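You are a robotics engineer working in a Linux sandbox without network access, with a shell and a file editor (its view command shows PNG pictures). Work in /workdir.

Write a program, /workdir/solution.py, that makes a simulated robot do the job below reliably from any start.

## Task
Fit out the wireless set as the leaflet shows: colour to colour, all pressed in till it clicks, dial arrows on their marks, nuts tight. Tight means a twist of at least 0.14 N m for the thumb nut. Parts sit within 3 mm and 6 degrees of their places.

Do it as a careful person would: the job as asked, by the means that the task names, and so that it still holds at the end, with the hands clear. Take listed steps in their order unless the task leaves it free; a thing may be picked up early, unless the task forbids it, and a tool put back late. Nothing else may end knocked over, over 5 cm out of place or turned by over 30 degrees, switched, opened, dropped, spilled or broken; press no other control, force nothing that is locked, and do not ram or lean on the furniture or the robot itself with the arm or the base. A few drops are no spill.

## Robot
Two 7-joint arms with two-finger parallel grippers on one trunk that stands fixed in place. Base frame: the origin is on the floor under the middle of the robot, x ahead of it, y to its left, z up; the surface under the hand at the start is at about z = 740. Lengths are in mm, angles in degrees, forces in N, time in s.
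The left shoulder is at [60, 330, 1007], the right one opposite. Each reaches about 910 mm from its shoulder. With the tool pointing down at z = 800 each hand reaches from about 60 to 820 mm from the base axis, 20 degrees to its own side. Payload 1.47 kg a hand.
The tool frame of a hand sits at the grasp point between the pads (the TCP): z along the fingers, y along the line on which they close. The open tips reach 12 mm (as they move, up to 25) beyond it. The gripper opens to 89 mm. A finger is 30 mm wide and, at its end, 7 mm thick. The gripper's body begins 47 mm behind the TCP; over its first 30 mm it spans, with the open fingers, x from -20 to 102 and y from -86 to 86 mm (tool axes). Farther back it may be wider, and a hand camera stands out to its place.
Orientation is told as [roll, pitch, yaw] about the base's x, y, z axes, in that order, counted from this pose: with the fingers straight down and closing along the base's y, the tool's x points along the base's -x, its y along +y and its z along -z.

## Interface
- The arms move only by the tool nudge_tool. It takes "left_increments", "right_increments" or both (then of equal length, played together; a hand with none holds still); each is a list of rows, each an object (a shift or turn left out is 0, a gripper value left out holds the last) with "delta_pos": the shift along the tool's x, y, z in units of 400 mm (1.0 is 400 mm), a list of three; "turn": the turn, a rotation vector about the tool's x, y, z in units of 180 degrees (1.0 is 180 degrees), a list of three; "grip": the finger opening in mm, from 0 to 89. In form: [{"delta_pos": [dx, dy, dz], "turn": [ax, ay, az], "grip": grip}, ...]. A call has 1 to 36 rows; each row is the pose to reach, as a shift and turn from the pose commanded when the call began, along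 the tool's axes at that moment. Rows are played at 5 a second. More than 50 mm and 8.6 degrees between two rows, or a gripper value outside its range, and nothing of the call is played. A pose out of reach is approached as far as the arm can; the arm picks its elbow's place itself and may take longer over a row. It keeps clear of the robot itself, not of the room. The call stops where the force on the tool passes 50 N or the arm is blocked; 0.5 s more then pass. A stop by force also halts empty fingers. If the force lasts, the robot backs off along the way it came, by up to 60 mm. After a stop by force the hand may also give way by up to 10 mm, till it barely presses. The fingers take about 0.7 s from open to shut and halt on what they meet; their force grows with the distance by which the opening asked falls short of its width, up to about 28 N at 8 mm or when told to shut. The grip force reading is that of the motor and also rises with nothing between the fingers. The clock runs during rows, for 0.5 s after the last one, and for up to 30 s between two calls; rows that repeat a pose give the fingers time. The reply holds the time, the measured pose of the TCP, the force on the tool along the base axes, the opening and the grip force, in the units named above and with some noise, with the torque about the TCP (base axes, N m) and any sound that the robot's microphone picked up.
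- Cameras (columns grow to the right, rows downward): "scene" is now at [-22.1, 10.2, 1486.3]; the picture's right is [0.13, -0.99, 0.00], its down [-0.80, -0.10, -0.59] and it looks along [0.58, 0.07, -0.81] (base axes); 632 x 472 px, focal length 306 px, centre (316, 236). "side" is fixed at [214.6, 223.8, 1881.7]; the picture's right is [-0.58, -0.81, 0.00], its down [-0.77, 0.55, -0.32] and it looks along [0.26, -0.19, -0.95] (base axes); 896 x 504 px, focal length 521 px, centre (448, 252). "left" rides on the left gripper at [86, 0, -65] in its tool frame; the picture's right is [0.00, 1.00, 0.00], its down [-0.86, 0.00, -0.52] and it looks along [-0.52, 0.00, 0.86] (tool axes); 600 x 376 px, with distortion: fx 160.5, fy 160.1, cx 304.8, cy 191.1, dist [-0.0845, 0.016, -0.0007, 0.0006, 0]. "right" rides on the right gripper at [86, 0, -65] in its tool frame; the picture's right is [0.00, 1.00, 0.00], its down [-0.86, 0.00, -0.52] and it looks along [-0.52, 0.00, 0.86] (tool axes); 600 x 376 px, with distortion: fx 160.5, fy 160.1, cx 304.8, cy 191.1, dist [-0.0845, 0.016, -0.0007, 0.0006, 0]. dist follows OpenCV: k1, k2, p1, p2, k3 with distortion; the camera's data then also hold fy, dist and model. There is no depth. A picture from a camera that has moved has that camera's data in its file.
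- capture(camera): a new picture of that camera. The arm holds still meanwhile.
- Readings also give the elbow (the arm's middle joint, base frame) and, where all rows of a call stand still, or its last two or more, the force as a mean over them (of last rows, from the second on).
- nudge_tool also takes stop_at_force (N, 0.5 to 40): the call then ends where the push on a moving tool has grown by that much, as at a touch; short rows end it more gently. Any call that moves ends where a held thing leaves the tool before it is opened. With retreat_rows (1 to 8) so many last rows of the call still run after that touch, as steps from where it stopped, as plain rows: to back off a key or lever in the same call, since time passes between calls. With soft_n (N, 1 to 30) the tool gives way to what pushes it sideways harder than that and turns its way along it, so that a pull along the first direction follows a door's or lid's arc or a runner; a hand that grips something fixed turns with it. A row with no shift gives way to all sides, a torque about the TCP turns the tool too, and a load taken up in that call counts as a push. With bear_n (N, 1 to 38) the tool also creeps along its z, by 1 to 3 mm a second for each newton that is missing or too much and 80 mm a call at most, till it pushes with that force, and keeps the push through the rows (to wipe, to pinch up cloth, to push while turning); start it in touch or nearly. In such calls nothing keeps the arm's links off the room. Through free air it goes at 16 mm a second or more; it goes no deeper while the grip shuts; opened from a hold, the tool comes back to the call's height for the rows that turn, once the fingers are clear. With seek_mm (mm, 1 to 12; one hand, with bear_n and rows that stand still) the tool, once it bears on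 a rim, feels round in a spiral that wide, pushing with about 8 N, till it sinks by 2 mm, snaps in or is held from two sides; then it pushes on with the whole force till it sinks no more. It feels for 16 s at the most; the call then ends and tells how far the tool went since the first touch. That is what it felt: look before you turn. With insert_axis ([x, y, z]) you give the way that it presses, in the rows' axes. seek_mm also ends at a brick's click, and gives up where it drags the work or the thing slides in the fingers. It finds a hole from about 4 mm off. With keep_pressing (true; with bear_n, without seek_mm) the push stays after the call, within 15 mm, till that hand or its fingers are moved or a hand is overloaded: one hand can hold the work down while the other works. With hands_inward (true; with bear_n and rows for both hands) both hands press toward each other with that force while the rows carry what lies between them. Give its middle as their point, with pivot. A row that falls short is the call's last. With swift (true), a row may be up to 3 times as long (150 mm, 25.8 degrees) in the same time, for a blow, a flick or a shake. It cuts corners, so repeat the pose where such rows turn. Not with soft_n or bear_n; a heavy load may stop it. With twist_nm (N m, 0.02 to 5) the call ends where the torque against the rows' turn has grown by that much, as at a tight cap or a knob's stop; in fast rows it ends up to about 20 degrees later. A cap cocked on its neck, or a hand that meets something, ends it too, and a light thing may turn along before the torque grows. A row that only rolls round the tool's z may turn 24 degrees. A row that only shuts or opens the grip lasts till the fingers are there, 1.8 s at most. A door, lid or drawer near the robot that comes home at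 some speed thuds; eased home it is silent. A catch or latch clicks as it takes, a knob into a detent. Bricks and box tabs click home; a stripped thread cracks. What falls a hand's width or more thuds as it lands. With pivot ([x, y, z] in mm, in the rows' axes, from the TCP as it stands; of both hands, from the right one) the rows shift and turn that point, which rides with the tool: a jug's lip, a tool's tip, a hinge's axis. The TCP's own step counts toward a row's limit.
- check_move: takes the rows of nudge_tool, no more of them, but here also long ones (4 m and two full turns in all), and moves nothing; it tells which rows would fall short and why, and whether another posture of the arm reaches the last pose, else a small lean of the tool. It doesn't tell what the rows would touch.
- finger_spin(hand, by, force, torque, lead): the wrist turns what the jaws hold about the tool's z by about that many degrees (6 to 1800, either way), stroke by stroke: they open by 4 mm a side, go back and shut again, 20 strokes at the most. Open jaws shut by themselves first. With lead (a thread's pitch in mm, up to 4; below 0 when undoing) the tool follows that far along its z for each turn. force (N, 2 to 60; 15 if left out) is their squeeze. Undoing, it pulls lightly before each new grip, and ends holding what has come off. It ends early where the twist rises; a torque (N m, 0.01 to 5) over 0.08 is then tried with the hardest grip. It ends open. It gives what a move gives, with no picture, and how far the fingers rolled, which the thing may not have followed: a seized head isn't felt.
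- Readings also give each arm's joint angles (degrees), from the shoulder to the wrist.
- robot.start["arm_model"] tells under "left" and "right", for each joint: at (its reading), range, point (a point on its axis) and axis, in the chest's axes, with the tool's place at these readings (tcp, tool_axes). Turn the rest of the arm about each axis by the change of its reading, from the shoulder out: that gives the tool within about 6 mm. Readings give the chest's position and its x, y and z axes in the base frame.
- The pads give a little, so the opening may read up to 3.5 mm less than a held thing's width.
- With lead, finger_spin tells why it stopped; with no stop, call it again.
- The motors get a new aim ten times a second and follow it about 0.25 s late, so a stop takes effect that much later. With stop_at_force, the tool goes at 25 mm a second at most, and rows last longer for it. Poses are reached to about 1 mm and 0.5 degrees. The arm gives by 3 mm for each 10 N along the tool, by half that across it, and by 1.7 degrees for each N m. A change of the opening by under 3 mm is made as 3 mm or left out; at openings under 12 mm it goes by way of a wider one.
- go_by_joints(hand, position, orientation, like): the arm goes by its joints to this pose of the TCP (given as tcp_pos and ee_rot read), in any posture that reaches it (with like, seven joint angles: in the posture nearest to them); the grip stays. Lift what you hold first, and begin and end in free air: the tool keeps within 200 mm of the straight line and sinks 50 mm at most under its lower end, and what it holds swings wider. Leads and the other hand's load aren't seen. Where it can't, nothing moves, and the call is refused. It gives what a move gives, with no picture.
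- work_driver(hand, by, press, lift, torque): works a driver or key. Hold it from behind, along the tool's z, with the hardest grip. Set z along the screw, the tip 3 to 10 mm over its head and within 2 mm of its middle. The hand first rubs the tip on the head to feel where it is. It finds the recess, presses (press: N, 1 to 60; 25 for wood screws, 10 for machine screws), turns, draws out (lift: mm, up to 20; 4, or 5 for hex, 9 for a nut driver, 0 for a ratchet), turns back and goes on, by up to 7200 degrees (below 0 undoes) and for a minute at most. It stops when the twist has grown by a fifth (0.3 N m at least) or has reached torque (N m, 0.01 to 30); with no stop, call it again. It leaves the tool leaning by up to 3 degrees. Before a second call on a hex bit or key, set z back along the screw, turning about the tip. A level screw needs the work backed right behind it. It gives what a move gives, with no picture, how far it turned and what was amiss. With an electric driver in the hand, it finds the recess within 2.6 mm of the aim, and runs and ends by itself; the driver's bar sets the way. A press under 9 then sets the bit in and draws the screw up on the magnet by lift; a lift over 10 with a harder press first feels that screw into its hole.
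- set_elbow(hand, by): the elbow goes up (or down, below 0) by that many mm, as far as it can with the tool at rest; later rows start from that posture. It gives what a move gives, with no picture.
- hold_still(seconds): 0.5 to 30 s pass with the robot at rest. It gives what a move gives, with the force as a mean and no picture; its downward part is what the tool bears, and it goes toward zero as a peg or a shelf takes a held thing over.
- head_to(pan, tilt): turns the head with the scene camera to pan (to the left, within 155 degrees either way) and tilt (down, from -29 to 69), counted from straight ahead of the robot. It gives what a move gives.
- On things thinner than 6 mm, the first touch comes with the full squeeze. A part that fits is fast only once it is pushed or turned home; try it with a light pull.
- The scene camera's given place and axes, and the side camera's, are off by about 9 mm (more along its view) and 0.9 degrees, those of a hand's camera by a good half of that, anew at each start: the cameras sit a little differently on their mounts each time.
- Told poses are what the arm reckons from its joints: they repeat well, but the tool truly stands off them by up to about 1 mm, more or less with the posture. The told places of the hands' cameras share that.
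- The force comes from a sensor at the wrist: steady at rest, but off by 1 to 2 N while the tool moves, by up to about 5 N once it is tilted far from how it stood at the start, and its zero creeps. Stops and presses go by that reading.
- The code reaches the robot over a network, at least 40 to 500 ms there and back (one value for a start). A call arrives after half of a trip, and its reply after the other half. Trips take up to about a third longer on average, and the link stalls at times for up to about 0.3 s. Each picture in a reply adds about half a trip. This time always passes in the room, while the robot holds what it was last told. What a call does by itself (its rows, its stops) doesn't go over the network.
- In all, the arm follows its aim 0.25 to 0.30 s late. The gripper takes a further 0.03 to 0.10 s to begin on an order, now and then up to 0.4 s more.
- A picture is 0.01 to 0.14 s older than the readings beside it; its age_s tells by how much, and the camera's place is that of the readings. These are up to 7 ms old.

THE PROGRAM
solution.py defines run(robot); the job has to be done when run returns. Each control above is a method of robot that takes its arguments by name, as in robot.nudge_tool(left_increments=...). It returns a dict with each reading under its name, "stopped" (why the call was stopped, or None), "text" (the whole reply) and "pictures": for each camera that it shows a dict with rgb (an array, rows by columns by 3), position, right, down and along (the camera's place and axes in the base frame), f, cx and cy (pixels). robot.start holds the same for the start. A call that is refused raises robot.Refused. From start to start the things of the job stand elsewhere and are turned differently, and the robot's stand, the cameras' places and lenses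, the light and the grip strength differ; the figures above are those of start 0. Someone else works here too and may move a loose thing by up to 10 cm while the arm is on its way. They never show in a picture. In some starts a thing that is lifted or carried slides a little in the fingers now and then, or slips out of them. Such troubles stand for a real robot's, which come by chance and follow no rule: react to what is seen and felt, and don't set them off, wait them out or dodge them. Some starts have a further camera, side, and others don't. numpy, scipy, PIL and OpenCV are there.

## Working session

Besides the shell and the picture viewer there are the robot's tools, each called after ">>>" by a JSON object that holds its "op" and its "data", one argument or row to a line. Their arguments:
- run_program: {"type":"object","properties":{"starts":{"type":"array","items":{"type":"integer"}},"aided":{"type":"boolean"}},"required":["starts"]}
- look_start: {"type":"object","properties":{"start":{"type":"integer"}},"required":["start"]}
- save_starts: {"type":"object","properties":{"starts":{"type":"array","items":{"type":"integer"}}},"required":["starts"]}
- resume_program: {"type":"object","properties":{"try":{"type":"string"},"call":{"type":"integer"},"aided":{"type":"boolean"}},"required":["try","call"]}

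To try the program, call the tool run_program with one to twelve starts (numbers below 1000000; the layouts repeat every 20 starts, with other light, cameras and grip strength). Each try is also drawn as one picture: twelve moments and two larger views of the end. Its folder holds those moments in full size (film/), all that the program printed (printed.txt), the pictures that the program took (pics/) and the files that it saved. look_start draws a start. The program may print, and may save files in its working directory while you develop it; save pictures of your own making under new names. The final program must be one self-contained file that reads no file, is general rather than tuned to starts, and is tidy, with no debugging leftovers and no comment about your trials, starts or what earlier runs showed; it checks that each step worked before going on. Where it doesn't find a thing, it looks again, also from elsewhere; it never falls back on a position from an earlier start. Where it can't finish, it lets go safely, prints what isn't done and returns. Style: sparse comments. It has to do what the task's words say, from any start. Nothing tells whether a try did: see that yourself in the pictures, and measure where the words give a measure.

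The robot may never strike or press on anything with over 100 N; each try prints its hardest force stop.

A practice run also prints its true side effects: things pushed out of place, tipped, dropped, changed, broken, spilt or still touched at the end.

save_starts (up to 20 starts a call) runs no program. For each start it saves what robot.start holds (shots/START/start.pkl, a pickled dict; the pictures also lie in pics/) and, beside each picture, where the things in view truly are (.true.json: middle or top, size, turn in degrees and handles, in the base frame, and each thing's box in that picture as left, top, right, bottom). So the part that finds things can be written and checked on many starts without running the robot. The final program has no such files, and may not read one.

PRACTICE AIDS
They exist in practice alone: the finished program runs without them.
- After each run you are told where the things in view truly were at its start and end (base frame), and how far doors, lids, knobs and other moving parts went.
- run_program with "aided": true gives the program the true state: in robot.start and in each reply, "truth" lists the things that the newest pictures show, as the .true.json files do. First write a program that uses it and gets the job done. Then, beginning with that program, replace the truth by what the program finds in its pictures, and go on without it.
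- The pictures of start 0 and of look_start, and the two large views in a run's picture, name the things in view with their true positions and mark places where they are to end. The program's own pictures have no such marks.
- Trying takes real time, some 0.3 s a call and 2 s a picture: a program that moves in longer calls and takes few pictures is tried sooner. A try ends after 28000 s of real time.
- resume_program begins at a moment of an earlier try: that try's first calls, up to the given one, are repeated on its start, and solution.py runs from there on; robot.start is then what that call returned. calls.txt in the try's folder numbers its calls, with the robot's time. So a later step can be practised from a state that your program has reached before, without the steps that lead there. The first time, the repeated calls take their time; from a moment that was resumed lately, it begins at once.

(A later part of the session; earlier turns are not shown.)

```bash
cd /workdir && ls && wc -l src/*.py
```

```text
all27.sh
all35.sh
dev
ds
ex1.py
fakeall.sh
lg.sh
lib0.py
lm.sh
mk.sh
pics
runs
runs_old
shots
show.py
solution.py
src
start0
v
   105 src/a_geom.py
    66 src/b_kin.py
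    88 src/c_solid.py
    99 src/d_view.py
   145 src/e_case.py
   136 src/f_shape.py
    94 src/g_fit.py
   130 src/h_room.py
   221 src/i_find.py
   247 src/j_arm.py
   131 src/k_grasp.py
   192 src/l_plan.py
   333 src/m_look.py
   382 src/n_job.py
  2369 total
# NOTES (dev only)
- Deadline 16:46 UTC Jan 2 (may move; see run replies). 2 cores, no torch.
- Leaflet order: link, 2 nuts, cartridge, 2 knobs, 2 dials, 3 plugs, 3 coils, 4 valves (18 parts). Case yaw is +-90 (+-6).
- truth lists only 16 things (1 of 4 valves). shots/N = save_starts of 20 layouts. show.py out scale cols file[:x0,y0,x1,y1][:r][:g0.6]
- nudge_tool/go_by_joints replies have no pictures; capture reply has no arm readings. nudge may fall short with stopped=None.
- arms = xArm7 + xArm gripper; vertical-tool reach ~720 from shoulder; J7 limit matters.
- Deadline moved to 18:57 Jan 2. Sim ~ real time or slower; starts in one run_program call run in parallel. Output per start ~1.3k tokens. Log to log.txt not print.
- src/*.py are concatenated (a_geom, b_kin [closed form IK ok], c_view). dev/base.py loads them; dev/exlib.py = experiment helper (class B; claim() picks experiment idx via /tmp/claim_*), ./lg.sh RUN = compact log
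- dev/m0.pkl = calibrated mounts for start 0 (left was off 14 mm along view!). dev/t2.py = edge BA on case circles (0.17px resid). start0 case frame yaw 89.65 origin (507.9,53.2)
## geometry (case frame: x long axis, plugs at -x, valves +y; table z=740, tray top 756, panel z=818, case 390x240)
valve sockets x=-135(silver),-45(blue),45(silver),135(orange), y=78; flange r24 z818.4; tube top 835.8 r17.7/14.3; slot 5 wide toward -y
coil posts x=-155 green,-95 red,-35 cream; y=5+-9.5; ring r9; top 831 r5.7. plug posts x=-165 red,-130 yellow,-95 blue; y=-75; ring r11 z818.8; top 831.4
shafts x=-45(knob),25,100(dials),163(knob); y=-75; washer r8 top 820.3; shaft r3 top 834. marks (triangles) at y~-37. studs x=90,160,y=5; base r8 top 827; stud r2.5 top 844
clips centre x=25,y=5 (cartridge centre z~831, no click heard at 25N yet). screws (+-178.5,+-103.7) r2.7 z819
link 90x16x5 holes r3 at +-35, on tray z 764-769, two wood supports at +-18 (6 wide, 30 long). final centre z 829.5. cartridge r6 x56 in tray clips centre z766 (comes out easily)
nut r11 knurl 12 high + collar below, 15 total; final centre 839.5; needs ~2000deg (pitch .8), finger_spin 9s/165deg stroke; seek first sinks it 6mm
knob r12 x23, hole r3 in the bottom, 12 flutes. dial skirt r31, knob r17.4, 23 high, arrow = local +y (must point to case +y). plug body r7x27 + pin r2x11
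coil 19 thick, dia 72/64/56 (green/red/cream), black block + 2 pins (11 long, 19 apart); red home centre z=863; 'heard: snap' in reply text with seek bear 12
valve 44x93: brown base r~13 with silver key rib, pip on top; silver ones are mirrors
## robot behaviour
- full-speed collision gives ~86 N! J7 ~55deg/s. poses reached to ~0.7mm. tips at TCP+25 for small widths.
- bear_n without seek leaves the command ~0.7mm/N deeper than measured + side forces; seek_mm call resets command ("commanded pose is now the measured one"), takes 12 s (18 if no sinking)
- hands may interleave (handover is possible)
gripper (tool frame): pad 30 wide x37 long, 7 thick at tip(9 from 10 back); tip(w)=12+sqrt(55^2-(35.5-(89-w)/2)^2)-42; knuckle z -18..-45, y w/2-2..w/2+17; linkage corner z-50,y=w/2+40;
 body z<-47: y+-48, x+-20 widening to +-38 at z-140; camera = 20mm cube centred (91.7,0,-74.4) on a stalk => camera-low tilt up to ~42deg on a table, camera-high ~65
```

```bash
cd /workdir && cat src/l_plan.py
```

```text
# ---------------------------------------------------------------- planning

@dataclass(eq=False)
class Seat:
    """Where a part belongs, in the case's frame; how far above that it enters, and below what height it is surely in."""
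    kind: Kind
    frame: np.ndarray
    entry: float
    snug: float
    done: bool = False

    @property
    def snaps(self):
        return self.kind.name not in ("link", "nut")


def leaflet():
    upright = np.eye(3)
    steps = [("link", np.mean(STUDS, axis=0), 829.5, 17, 5, upright)]
    steps += [("nut", stud, 839.2, 12, 9, upright) for stud in STUDS]
    steps += [("cartridge", CLIPS, 828, 15, 6, spin(Y, 90))]
    steps += [("knob", shaft, 832, 13, 8, upright) for shaft in KNOB_SHAFTS]
    steps += [("dial", shaft, 832, 13, 8, upright) for shaft in DIAL_SHAFTS]
    steps += [(f"{paint} plug", place, 839.2, 11, 6.5, upright) for paint, *place in PLUG_SOCKETS]
    steps += [(f"{paint} coil", place, 844.5 + COIL_RADII[paint], 12, 7, upright) for paint, *place in COIL_SOCKETS]
    steps += [(f"{paint} valve", place, 867, 17, 4.5, spin(Z, -90)) for paint, *place in VALVE_SOCKETS]
    return [Seat(KINDS[name], pose(rot, [*place, z]), entry, snug) for name, place, z, entry, snug, rot in steps]


@dataclass
class Grip:
    arm: Arm
    frame: np.ndarray
    width: float
    askew: bool = False


@dataclass
class Move:
    """A part's way from where it lies to a seat or a resting place, by one grip or by two with a change of hands."""
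    cost: float = np.inf
    grips: tuple = ()
    target: np.ndarray = None
    seat: Seat = None


def like_misses(part, tools):
    """The extra cost of tool poses that are turned like those in which the part was missed."""
    return sum(3 * np.exp(-(angle_between(tools[..., :3, 2], tool[:3, 2]) ** 2 + wrap(angle_between(tools[..., :3, 1], tool[:3, 1]), 180) ** 2) / 30 ** 2)
               for tool in part.missed)


class Planner:
    def __init__(self, room, arms, parts):
        self.room, self.arms, self.parts, self.dice = room, arms, parts, np.random.default_rng(0)

    def ground(self, *without):
        held = [arm.load for arm in self.arms]
        return self.room.ground() + union(part.solids for part in self.parts if part not in (*without, *held))

    def world(self, *without):
        return self.ground(*without) + self.room.fittings() + self.room.walls()

    def takings(self, part, *without):
        """The costs of the grasps where the part lies."""
        start, grasps = levelled(part.kind, part.frame), part.kind.grasps
        return grasps.judge(start, self.world(part, *without), self.arms) + like_misses(part, (start @ grasps.copies)[:, None] @ grasps.frames)

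    def snatch(self, part):
        """The cost and grip by which to get a part out of a tight place; the fingers may stand askew and turn it as they shut."""
        world, hull = self.world(part).near(part.frame[:3, 3], 700), carry(part.frame, part.kind.shape.hull)
        axis, best = part.frame[:3, 2 if part.kind.round else 0], (np.inf, None)
        for turn, width, (points, length), _ in grips_of(part.kind.name):
            if not np.allclose(turn, np.eye(3)):
                continue
            spine, tip = carry(part.frame, points), tip_reach(width)
            spread = np.array([180, 60, 35, 1, 14, 8])
            tries = self.dice.uniform(-1, 1, (4000, 6)) * spread + (0, 0, 0, 0, 0, 8)
            for share in (0.2, 0.15, 0.1, 0.06, 0.04, 0.02, 0.01):
                yaw, lean, roll, along, aside, depth = tries.T
                rots = spin(Z, yaw) @ spin(Y, lean) @ spin(X, roll) @ TOOL_DOWN
                anchors = spine.mean(axis=0) + np.outer(along, spine[-1] - spine[0]) / 2
                tools = pose(rots, anchors - turned(rots, np.c_[aside, 0 * aside, tip - depth]))
                x, y, z = np.moveaxis(carry(inverse(tools), hull), -1, 0)
                y = y * (np.abs(x) < 17) * (z < tip + 1)
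                tools, widths = shifted(tools, rots[:, :, 1] * (y.max(axis=1) + y.min(axis=1))[:, None] / 2), np.ptp(y, axis=1)
                x, _, z = np.moveaxis(carry(inverse(tools), spine), -1, 0)
                fingers = np.concatenate([FINGERS[round(width) + 0 * widths.astype(int), :8], FINGERS[np.minimum(widths + 6, 89).astype(int)]], axis=1)
                cost = (pad_cost(x, tip - z, length)[1] + (np.degrees(np.arcsin(np.abs(rots[:, :, 1] @ axis))) / 35) ** 2 + np.maximum(widths - 82, 0) * 50
                        + grip_risk(tools, fingers, world, part.frame[:3, 3]) + like_misses(part, tools) + (roll / 30) ** 2 + (lean / 60) ** 2)
                order = np.argsort(cost)[:400]
                costs = cost[order] + [np.minimum(arm.reach(shifted(tools[order], 25 * Z), world, spare=6)[0], 80) for arm in self.arms]
                arm, pick = np.divmod(costs.argmin(), len(order))
                if costs.min() < min(best[0], 14):
                    best = costs.min(), Grip(self.arms[arm], inverse(part.frame) @ tools[order[pick]], widths[order[pick]], True)
                tries = np.repeat(tries[order[np.argsort(costs.min(axis=0))[:50]]], 24, axis=0)
                tries += self.dice.normal(0, share, tries.shape) * np.minimum(spread, 90) * self.dice.uniform(0, 2, (len(tries), 1))
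        return best

    def join(self, part, taking, giving, target, keyed):
        """The best move, given the costs of the grasps where the part lies and at the target."""
        grasps, spare = part.kind.grasps, inverse(part.frame) @ levelled(part.kind, part.frame)
        free = giving if keyed else np.broadcast_to(giving.min(axis=1, keepdims=True), giving.shape)
        total = taking + free
        arm, index = np.divmod(total.argmin(), total[0].size)
        cost, holds = total.min(), [(arm, index)]
        for first, second in ((0, 1), (1, 0)):
            if taking[first].min() + free[second].min() + 4.5 < cost:
                pair, take, give = grasps.hand_over(taking[first], free[second], self.dice)
                if pair + 3 < cost:
                    cost, holds = pair + 3, [(first, take), (second, give)]
        if np.isinf(cost):
            return Move()
        arm, (copy, k) = holds[-1][0], np.divmod(holds[-1][1], len(grasps.frames))
        if not keyed:
            target = target @ grasps.copies[giving[arm, :, k].argmin()] @ inverse(grasps.copies[copy])
        grips = [Grip(self.arms[arm], spare @ grasps.frame(index), grasps.width[index % len(grasps.frames)]) for arm, index in holds]
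        return Move(cost, grips, target @ inverse(spare))

    def resting_places(self, part, tilt, toward, world, count=5):
        """Poses in open places on the table, the trays or the panel, the handiest first."""
        room, shape = self.room, part.kind.shape
        points = shape.hull @ spin(Y, tilt).T
        radius, height = np.linalg.norm(points[:, :2], axis=1).max(), -points[:, 2].min()
        spots = level_grid(pose(pos=[(room.near + room.far) / 2, (room.left + room.right) / 2, 0]),
                           (room.far - room.near) / 2, (room.left - room.right) / 2, 0, 15).reshape(-1, 3)
        spots[:, 2] = room.level(spots)
        rims = spots[:, None] + circle(8) * (radius + 12)
        spots = spots[np.all((room.level(rims) == spots[:, 2:]) & room.inside(rims, 20), axis=1)]
        distances = world.distances(spots + 10 * Z)
        rise = world.frames[:, 2, 3] + dot(np.abs(world.frames[:, 2, :3]), world.halves) - spots[:, 2:]
        space, elbow_room = (np.where(rise > least, distances, 1e3).min(axis=1) - radius for least in (2, 60))
        cost = np.linalg.norm(spots - toward, axis=1) / 250 - np.minimum(space, 50) / 25 - np.minimum(elbow_room, 130) / 50
        cost += 1.0 * (spots[:, 2] > TRAY) + 0.5 * (spots[:, 2] < TRAY) + np.where(room.inside(spots, 70), 0, 1)
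        chosen = []
        for spot in spots[space > 8][np.argsort(cost[space > 8])]:
            if len(chosen) < count and all(np.linalg.norm(spot - other) > 110 for other in chosen):
                chosen.append(spot)
        yaws = (0,) if tilt % 180 == 0 and part.kind.round else (0, 180, 90, 270)
        return [pose(spin(Z, yaw) @ spin(Y, tilt), spot + height * Z) for spot in chosen for yaw in yaws]

    def route(self, part, seat, ready=True):
        """The next move that brings the part toward its seat; one that is not ready has to be stood up first."""
        kind, grasps, world = part.kind, part.kind.grasps, self.world(part)
        start, taking = levelled(kind, part.frame), self.takings(part)
        if np.isinf(taking.min()):
            return Move()
        keyed = kind.keyed and ready
        home = self.room.case @ seat.frame @ (inverse(part.frame) @ start if keyed else pose())
        lever = np.linalg.norm((grasps.centre @ seat.frame[:3, :3].T)[:, :2], axis=1) / 15
        homes = [home, home @ REVERSE][:1 + (kind.name == "cartridge")]
        givings = [grasps.judge(frame, world, self.arms, {"nut": 1, "valve": 31}.get(kind.sort, 65), 38) + lever for frame in homes]
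        best = min((self.join(part, taking, giving, frame, keyed) for frame, giving in zip(homes, givings) if ready), key=lambda move: move.cost, default=Move())
        best.seat, onward = seat, np.min(givings, axis=(0, 2))
        for rest in self.resting_places(part, kind.rests[0], (start + home)[:3, 3] / 2, world) if best.cost > 8 else ():
            there = grasps.judge(rest, world, self.arms)
            rest_of_way = np.min(there.min(axis=1) + onward) + 1
            if np.isinf(rest_of_way) and np.isinf(best.cost):
                rest_of_way = there.min() + 30
            if taking.min() + there.min() + rest_of_way < best.cost:
                move = self.join(part, taking, there, rest, False)
                move.cost += rest_of_way
                best = min(best, move, key=lambda move: move.cost)
            if best.cost < taking.min() + onward.min() + 9:
                break
        return best

    def put_aside(self, part, away_from):
        """A move that lays the part down in the open, much as it lies now."""
        kind, world = part.kind, self.world(part)
        start = levelled(kind, part.frame)
        taking, best = self.takings(part), Move()
        tilt = kind.rests[(spin(Y, np.array(kind.rests))[:, 2] @ start[2, :3]).argmax()]
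        tilts = dict.fromkeys([kind.rests[0]] if kind.sort == "coil" or tilt == 46 else [kind.rests[0], tilt])
        for tilt in tilts if np.isfinite(taking.min()) else ():
            for rest in self.resting_places(part, tilt, start[:3, 3], world + post(90, TABLE, PANEL, *away_from[:2]), 3):
                best = min(best, self.join(part, taking, kind.grasps.judge(rest, world, self.arms), rest, False), key=lambda move: move.cost)
                if best.cost < taking.min() + 6:
                    return best
        return best

    def in_the_way(self, part):
        """Loose neighbours without which the part could be taken much more safely, the worst first."""
        def best(*without):
            return self.takings(part, *without).min()

        near = [other for other in self.parts if other is not part and not other.seat and other.solids.distance(part.frame[:3, 3]) < 90]
        if not near or best(*near) + 4 >= best():
            return []
        return sorted(near, key=lambda other: (best(other), other.solids.distance(part.frame[:3, 3])))
```

```bash
cd /workdir && cat src/n_job.py | head -420
```

```text
# ---------------------------------------------------------------- handling

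SLIDES = [(0, 0, 0), (4, 0, 0), (-4, 0, 0), (0, 4, 0), (0, -4, 0), (0, 0, 12), (0, 0, -12)]


def widest(tool, width, world, most=20):
    """The opening, up to so much over this width, that leaves the most room on both sides of each finger."""
    openings = np.minimum(width + np.arange(4, most + 1, 1.0), 89)
    fingers = np.array([finger_spheres(opening) for opening in openings])
    tops = world.frames[:, 2, 3] + dot(np.abs(world.frames[:, 2, :3]), world.halves)
    gaps = clearance(tool, fingers, world[tops > carry(tool, fingers[0, :8, :3])[:, 2].min()])
    return openings[np.minimum(gaps, (openings - width) / 2).argmax()]


def fit_hold(arm, views):
    """The held part's pose as the views show it, its match, and the match of the pose in which it is taken to be."""
    kind, cover = arm.load.kind, gripper_solids(arm.width).grown(0.5).moved(arm.tool)
    starts = arm.tool @ np.array([twist([x, 0, z, 0, tilt, 0]) for x, z, tilt in SLIDES]) @ arm.hold
    frames = np.r_[refine(kind.shape, starts[:1], views, (2, 1.5, 1), cover, stiff(0.4, 0.5)),
                   refine(kind.shape, starts, views, (4, 3, 2, 1.5, 1), cover, stiff((2, 0.5, 2), (0.5, 4, 0.5), arm.tool[:3, :3]))]
    scores = match(kind, frames, views, cover)
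    return frames[scores.argmax()], scores.max(), scores[0]


class Handler(Lookout):
    """Picks parts up, passes them from hand to hand and lays them down."""

    def near_hand(self, arm, part):
        """What the fingers have to keep clear of, the part aside."""
        other = self.other(arm)
        return self.planner.world(part).near(part.frame[:3, 3], 350) + (gripper_solids(other.width).moved(other.tool) if other.load else Solids())

    def close_on(self, part, grip, views=()):
        """Bring the open fingers about the part and shut them; the views are the other hand's, if that holds it."""
        arm, kind = grip.arm, part.kind
        tool, world = part.frame @ grip.frame, self.near_hand(arm, part)
        opening = widest(tool, grip.width, world)
        away = way_out(arm, tool, opening, world + part.solids)
        self.go(arm, shifted(tool, away), tool)
        view, cover = arm.capture(), world.grown(-0.7).near(tool[:3, 3], 200)
        if view.shows(carry(part.frame, kind.shape.hull), cover).mean() > 0.4:
            frame = refine(kind.shape, part.frame[None], [view, *views], (3, 2, 1.5), cover, stiff(1.0, 1.0) if views else stiff((1.5, 1.5, 0.3), 0.5))
            if not views and part.troubles < 3 and match(kind, frame, [view], cover)[0] < 0.45 * min(part.score, kind.sure):
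                raise Trouble(f"the {kind.name} has moved")
            shift = frame[0, :3, 3] - part.frame[:3, 3]
            tool = shifted(tool, shift * min(1, 3 / np.linalg.norm(shift + 1e-6)))
        arm.move(shifted(tool, away), shifted(tool, away / 2), grip=opening, step=12)
        arm.nudge(tool, stop_at_force=7, step=4)
        blocked = np.linalg.norm(arm.tool[:3, 3] - tool[:3, 3]) > 3
        if not blocked:
            arm.grip(0)
        if blocked or not -4.5 < arm.width - grip.width < 3:
            arm.grip(opening)
            arm.move(shifted(tool, away))
            raise Trouble(f"the {kind.name} was not caught")
        arm.load, arm.hold, arm.grasp = part, inverse(grip.frame), grip

    def check_load(self, arm):
        if arm.load and (arm.width < arm.grasp.width - 7 or "left the tool" in (arm.stopped or "")):
            part, arm.load = arm.load, None
            if not self.other(arm).load:
                part.fall()
            raise Trouble(f"the {part.kind.name} slipped out")

    def pick_up(self, part, grip):
        arm = grip.arm
        part.missed.append(part.frame @ grip.frame)
        self.use(arm)
        self.close_on(part, grip)
        part.missed = []
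        start = arm.aim
        arm.move(shifted(start, 12 * Z), step=4)
        arm.move(shifted(start, 55 * Z), step=20)
        self.check_load(arm)

    def middle(self):
        return np.array([self.room.near + 130, np.clip(self.room.case[1, 3], 0, 60), 990])

    def views_of_load(self, arm):
        part = arm.load
        side = part.frame[:3, 0] if part.kind.sort == "valve" else -arm.tool[:3, 0]
        views = self.look(part.frame[:3, 3], part.kind.size, 2, wanted=[side + 0.4 * Z], downs=(5, 25, 45), distances=(85, 120, 160))
        self.park(self.other(arm))
        return views

    def study_hold(self, arm, helped=False):
        """Check how the part sits in the fingers, in doubt with the other hand's camera; gives the case's frame as this hand sees it."""
        self.check_load(arm)
        part, kind, views = arm.load, arm.load.kind, [arm.capture()]
        over_case = CASE.moved(self.room.case).distance(part.frame[:3, 3]) < 100
        case = self.follow_case(views)[0] if over_case else self.room.case
        frame, best, kept = fit_hold(arm, views)
        moved = np.abs(untwist(inverse(part.frame) @ frame))
        if helped or best < 0.4 * kind.sure or (best > 1.15 * kept and (moved[:3].max() > 2.2 or moved[3:].max() > 6)):
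            more = self.views_of_load(arm) if arm.side * part.frame[1, 3] < 200 else []
            more = [corrected(view, self.follow_case([view])[0], case) if over_case else view for view in more]
            if len(more) < 2:
                tools = pose(spin(Z, np.arange(0, 360, 30)) @ arm.tool[:3, :3], self.middle())
                self.go(arm, tools[arm.reach(tools, self.world(arm), arm.q)[0].argmin()])
                self.check_load(arm)
                views, more = [arm.capture()], self.views_of_load(arm)
            views += more
            frame, best, _ = fit_hold(arm, views)
            if more and best > 0.6 * kind.sure:
                part.frame = frame
        if kind.keyed:
            frame, plainness = best_spin(kind, part.frame, views, self.cover(part), 25)
            part.frame = frame if plainness > 0.33 else part.frame
        arm.hold = inverse(arm.tool) @ part.frame
        return case

    def let_go(self, arm):
        part, arm.load = arm.load, None
        world = self.near_hand(arm, part)
        opening = widest(arm.tool, arm.grasp.width, world, 14)
        arm.grip(opening)
        start, away = arm.tool, way_out(arm, arm.tool, opening, world + part.solids, 50)
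        arm.nudge(shifted(arm.aim, away / 5), step=5)
        arm.move(shifted(start, away))

    def hand_over(self, giver, grip):
        part, taker, world = giver.load, grip.arm, self.planner.world()
        frames = pose(Rotation.random(1500, 0).as_matrix(), self.middle() + self.planner.dice.uniform(-55, 55, (1500, 3)))
        tools = [frames @ inverse(giver.hold), frames @ grip.frame]
        facing = sum(arm.side * tool[:, 1, 2] + np.maximum(tool[:, 2, 2], 0) for arm, tool in zip((giver, taker), tools))
        facing[np.minimum(*(clearance(tool, BODY, world + TRUNK) for tool in tools)) < 45] = np.inf
        best = np.argsort(facing)[:250]
        first, second = (arm.reach(tool[best], world, arm.q, cling=0.5)[0] for arm, tool in zip((giver, taker), tools))
        cost = first + second + frames[best, 2, 3] / 100 + facing[best]
        if np.isinf(cost.min()):
            raise Trouble("the hands can't meet")
        self.go(giver, tools[0][best[cost.argmin()]])
        self.study_hold(giver)
        self.close_on(part, grip, [giver.capture()])
        self.let_go(giver)
        self.check_load(taker)
        self.park(giver)

    def over(self, arms, tools, width, height, world):
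        """Bring one of the arms to so high above the handiest of these tool poses; gives the arm and that pose's index."""
        path = shifted(tools[:, None], np.outer(np.linspace(0, height, 4), Z))
        gaps = np.minimum(clearance(path, finger_spheres(width), world), clearance(path, BODY, world) / 2).min(axis=1)
        risk = np.where(gaps > -1, np.maximum(5 - gaps, 0) ** 2 / 3 + (angle_between(tools[:, :3, 2], -Z) / 60) ** 2, np.inf)
        costs = risk + [sum(arm.reach(path[:, k], world, arm.q)[0] for k in (0, -1)) / 2 for arm in arms]
        for flat in np.argsort(costs, axis=None)[:min(4, np.isfinite(costs).sum())]:
            arm, pick = arms[flat // len(tools)], flat % len(tools)
            self.check_load(arm)
            with suppress(Trouble):
                self.use(arm)
                self.go(arm, path[pick, -1], tools[pick])
                return arm, pick
        raise Trouble("there is no room for the hand")

    def hover(self, arm, targets, height, helped=False):
        """Carry the part to so high above the handiest of these poses and check on it; gives that pose as this hand sees it."""
        case = None
        for _ in range(2):
            tools = targets @ inverse(arm.hold)
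            pick = self.over([arm], tools, arm.width + 4, height + 15, self.planner.world())[1]
            arm.move(shifted(tools[pick], height * Z))
            case = self.study_hold(arm, helped or arm.load.kind.sort == "valve") if case is None else case
            if np.abs(untwist(inverse(shifted(targets[pick], height * Z)) @ arm.load.frame)).max() < 8:
                break
        return case @ inverse(self.room.case) @ targets[pick]

    def lay_down(self, arm, targets):
        part, target = arm.load, self.hover(arm, targets, 18)
        tool = target @ inverse(arm.hold)
        arm.move(shifted(tool, 18 * Z))
        arm.nudge(shifted(tool, 6 * Z), stop_at_force=4, step=4)
        if not arm.stopped:
            arm.nudge(shifted(tool, -6 * Z), stop_at_force=3, step=1.2)
        self.check_load(arm)
        self.let_go(arm)
        part.frame = target

    def get_rid_of(self, arm):
        """Lay the load down in the open: as it rests if that can be done, else in any way."""
        part, world = arm.load, self.planner.world()
        rests = [tilt for tilt in part.kind.rests if tilt != 46]
        for tilts, count in ((rests, 2), (rests, 8), ((60, 120), 4), ((30, 150), 4), ((0, 180), 8)):
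            places = [rest @ part.kind.grasps.copies for tilt in tilts
                      for rest in self.planner.resting_places(part, tilt, part.frame[:3, 3], world, count)]
            with suppress(Trouble):
                if places:
                    self.lay_down(arm, np.concatenate(places))
                    return None if tilts is rests else part.fall()
            if not arm.load:
                return
        for _ in range(3):
            arm.nudge(shifted(arm.aim, -100 * Z), stop_at_force=4, step=4)
            if arm.stopped:
                break
        self.let_go(arm)
        part.fall()

    def recover(self):
        """Put down whatever is held, and look for whatever fell."""
        for arm in self.arms:
            with suppress(Trouble):
                self.check_load(arm)
                if arm.load and self.other(arm).load:
                    self.let_go(arm)
                if arm.load:
                    self.get_rid_of(arm)
        for part in self.parts:
            if part.fell_at is not None:
                place, part.fell_at = part.fell_at, None
                self.seek_near(part, place)


# ---------------------------------------------------------------- the job

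class Fitter(Handler):
    """Brings the parts into their seats and makes them fast."""

    def insert(self, arm, seat, targets):
        """Feel the held part into its seat and push; gives whether it clicked."""
        part, kind, clicks = arm.load, seat.kind, arm.clicks
        trials = [(0, 0)] * 2 + {"valve": [(0, 9), (0, -9)], "cartridge": [(1.6, 0), (-1.6, 0), (0, 0)]}.get(kind.sort, [(0, 0)])
        for trial, (slide, turn) in enumerate(trials):
            if not (slide or turn):
                target = self.hover(arm, targets, seat.entry + 12, trial > 0)
            home = target @ twist([0, 0, slide, 0, 0, turn])
            tool = home @ inverse(arm.hold)
            arm.move(shifted(tool, (seat.entry + 12) * Z), shifted(tool, (seat.entry + 3) * Z), step=6)
            arm.bear(12 if seat.snaps else 10, 3 + min(trial, 2))
            self.check_load(arm)
            off = part.frame[:3, 3] - home[:3, 3]
            entered = -6 < off[2] < seat.snug and np.linalg.norm(off[:2]) < 6
            if entered and seat.snaps and arm.clicks == clicks:
                arm.push(off[2] + 27, 35)
                self.check_load(arm)
            if arm.clicks > clicks or (entered and (kind.name != "cartridge" or trial + 1 == len(trials))):
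                return arm.clicks > clicks
            arm.move(shifted(arm.tool, (seat.entry + 12 + tool[2, 3] - arm.tool[2, 3]) * Z), step=6)
        raise Trouble(f"the {kind.name} did not go in")

    def stand_over(self, place, width, part, leans=(0,)):
        """Bring the handier hand, pointing down at this opening, above the place; gives the arm and its pose with the tips there."""
        rots = (spin(Z, np.arange(0, 360, 15))[:, None] @ spin(Y, np.array(leans)) @ TOOL_DOWN).reshape(-1, 3, 3)
        tools = pose(rots, place - tip_reach(width) * rots[:, :, 2])
        arm, pick = self.over(self.arms, tools, width, 50, self.planner.ground(part) + self.room.walls())
        arm.move(arm.aim, shifted(tools[pick], 30 * Z), grip=width, step=5)
        return arm, tools[pick]

    def press_home(self, part):
        """Press on the part's top with shut fingers; gives whether it clicked."""
        top = np.r_[part.frame[:2, 3], carry(part.frame, part.kind.shape.hull)[:, 2].max()]
        try:
            arm, tool = self.stand_over(top, 0, part)
        except Trouble:
            arm, tool = self.stand_over(top, 0, part, (-24, -12, 12, 24))
        clicks = arm.clicks
        arm.move(shifted(tool, 8 * Z))
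        arm.push(48, 40)
        arm.move(shifted(tool, 40 * Z))
        return arm.clicks > clicks

    def tighten(self, part):
        """Spin the nut down its stud; gives whether it came tight."""
        arm, tool = self.stand_over(part.frame[:3, 3] - 3 * Z, 32, part)
        arm.nudge(tool, stop_at_force=8, step=5)
        for _ in range(4):
            arm.call("finger_spin", hand=arm.hand, by=1800, torque=0.2, lead=0.8)
            if arm.stopped:
                break
        tight, arm.aim = "torque" in (arm.stopped or ""), arm.tool
        arm.move(shifted(arm.aim, 45 * Z))
        return tight

    def height_in(self, part, seat):
        """How far close pictures show the part above its place in the seat; None if it is not in the seat."""
        kind, home = part.kind, self.room.case @ seat.frame
        if kind.round and abs(home[2, 2]) > 0.99:
            home = home @ pose(spin(Z, angle_about(Z, home[:3, 0], part.frame[:3, 0])))
        views = self.look(home[:3, 3], kind.size, 2, without=[part], downs=(35, 52))
        views = [corrected(view, self.follow_case([view])[0], self.room.case) for view in views]
        cover = self.planner.ground(part).grown(-0.7).near(home[:3, 3], 200)
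        frames = refine(kind.shape, shifted(home, np.outer(np.arange(0, seat.snug + 3, 2), Z)), views, (3, 2, 1.5), cover, stiff((0.5, 0.5, 2), 1.5))
        scores = match(kind, frames, views, cover)
        part.frame, part.score = frames[scores.argmax()], scores.max()
        off = part.frame[:3, 3] - home[:3, 3]
        return off[2] if part.score > 0.6 * kind.sure and np.linalg.norm(off[:2]) < 2.5 and off[2] < seat.snug + 3 else None

    def make_fast(self, part, seat):
        """Press or screw a part that stands in its seat home; gives whether it is home."""
        for tries in range(3):
            height = self.height_in(part, seat)
            if height is None or part.kind.name == "link":
                return height is not None and height < 3
            if part.kind.name == "nut":
                if self.tighten(part) and (self.height_in(part, seat) or 0) < 2.5:
                    return True
            elif (height < 1.5 if tries == 2 else self.press_home(part)):
                return True
        return False

    def set_arrow(self, part, seat):
        """Turn a seated dial till its arrow is on the mark; gives whether it is."""
        home = self.room.case @ seat.frame
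        for tries in range(3):
            views = self.look(home[:3, 3], 25, 2, without=[part], downs=(52, 70))
            part.frame, plainness = best_spin(part.kind, home, views, self.cover(part))
            error = angle_about(Z, part.frame[:3, 0], home[:3, 0])
            if abs(error) < 2.5 + tries or tries == 2 or plainness < 0.3:
                return abs(error) < 5.5 and plainness >= 0.3
            arm, tool = self.stand_over(home[:3, 3] - 3 * Z, 46, part)
            arm.nudge(tool, stop_at_force=8, step=5)
            arm.grip(0)
            arm.nudge(arm.aim @ pose(spin(Z, -error)), twist_nm=0.6, step=2)
            arm.grip(46)
            arm.move(shifted(arm.tool, 45 * Z))

    def bring(self, part, move):
        arm, seat = move.grips[-1].arm, move.seat
        self.pick_up(part, move.grips[0])
        if len(move.grips) > 1:
            self.hand_over(move.grips[0].arm, move.grips[1])
        if not seat:
            return self.lay_down(arm, move.target @ (part.kind.grasps.copies if abs(move.target[2, 2]) > 0.99 else pose()[None]))
        clicked = self.insert(arm, seat, move.target[None] if part.kind.keyed else move.target @ part.kind.grasps.copies)
        part.seat = seat if clicked else None
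        self.let_go(arm)
        if not (clicked or self.make_fast(part, seat)):
            raise Trouble(f"the {part.kind.name} is not fast")
        part.seat, part.frame = seat, self.room.case @ seat.frame

    def advance(self, part, seat):
        """One more move toward filling the seat."""
        views = self.inspect(part)
        move = self.planner.route(part, seat, not part.kind.keyed or self.find_key(part, views))
        for neighbour in self.planner.in_the_way(part) if move.cost > 14 else ():
            if np.isfinite(self.planner.put_aside(neighbour, part.frame[:3, 3]).cost):
                self.inspect(neighbour)
                part, move = neighbour, self.planner.put_aside(neighbour, part.frame[:3, 3])
                break
        if np.isinf(move.cost):
            raise Trouble(f"the {part.kind.name} can't be taken")
        self.bring(part, move)

    def fill(self, seat):
        """Fill the seat, trying again after each trouble."""
        for _ in range(10):
            part = next((part for part in self.parts if part.seat is seat), None) or self.locate(seat.kind)
            if part is None:
                return
            try:
                if not part.seat:
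                    self.advance(part, seat)
                if part.seat:
                    seat.done = part.kind.name != "dial" or self.set_arrow(part, seat)
                    return
            except Trouble:
                part.troubles += 1
                with suppress(Trouble):
                    self.recover()
                if part.troubles % 3 == 0 and self.sweeps < MOST_SWEEPS:
                    if part.frame is not None and not part.seat and part.score < part.kind.sure:
                        self.lose(part)
                    self.review()

    def fit_out(self, seats):
        self.survey()
        for seat in seats:
            self.fill(seat)
        for seat in seats:
            if not any(part.seat is seat for part in self.parts):
                self.fill(seat)
        for arm in self.arms:
            self.park(arm)


def run(robot):
    seats = leaflet()
    try:
        Fitter(robot).fit_out(seats)
    except Trouble as trouble:
        print("Gave up:", trouble)
    for seat in seats:
        if not seat.done:
            print("Not done:", seat.kind.name)
```

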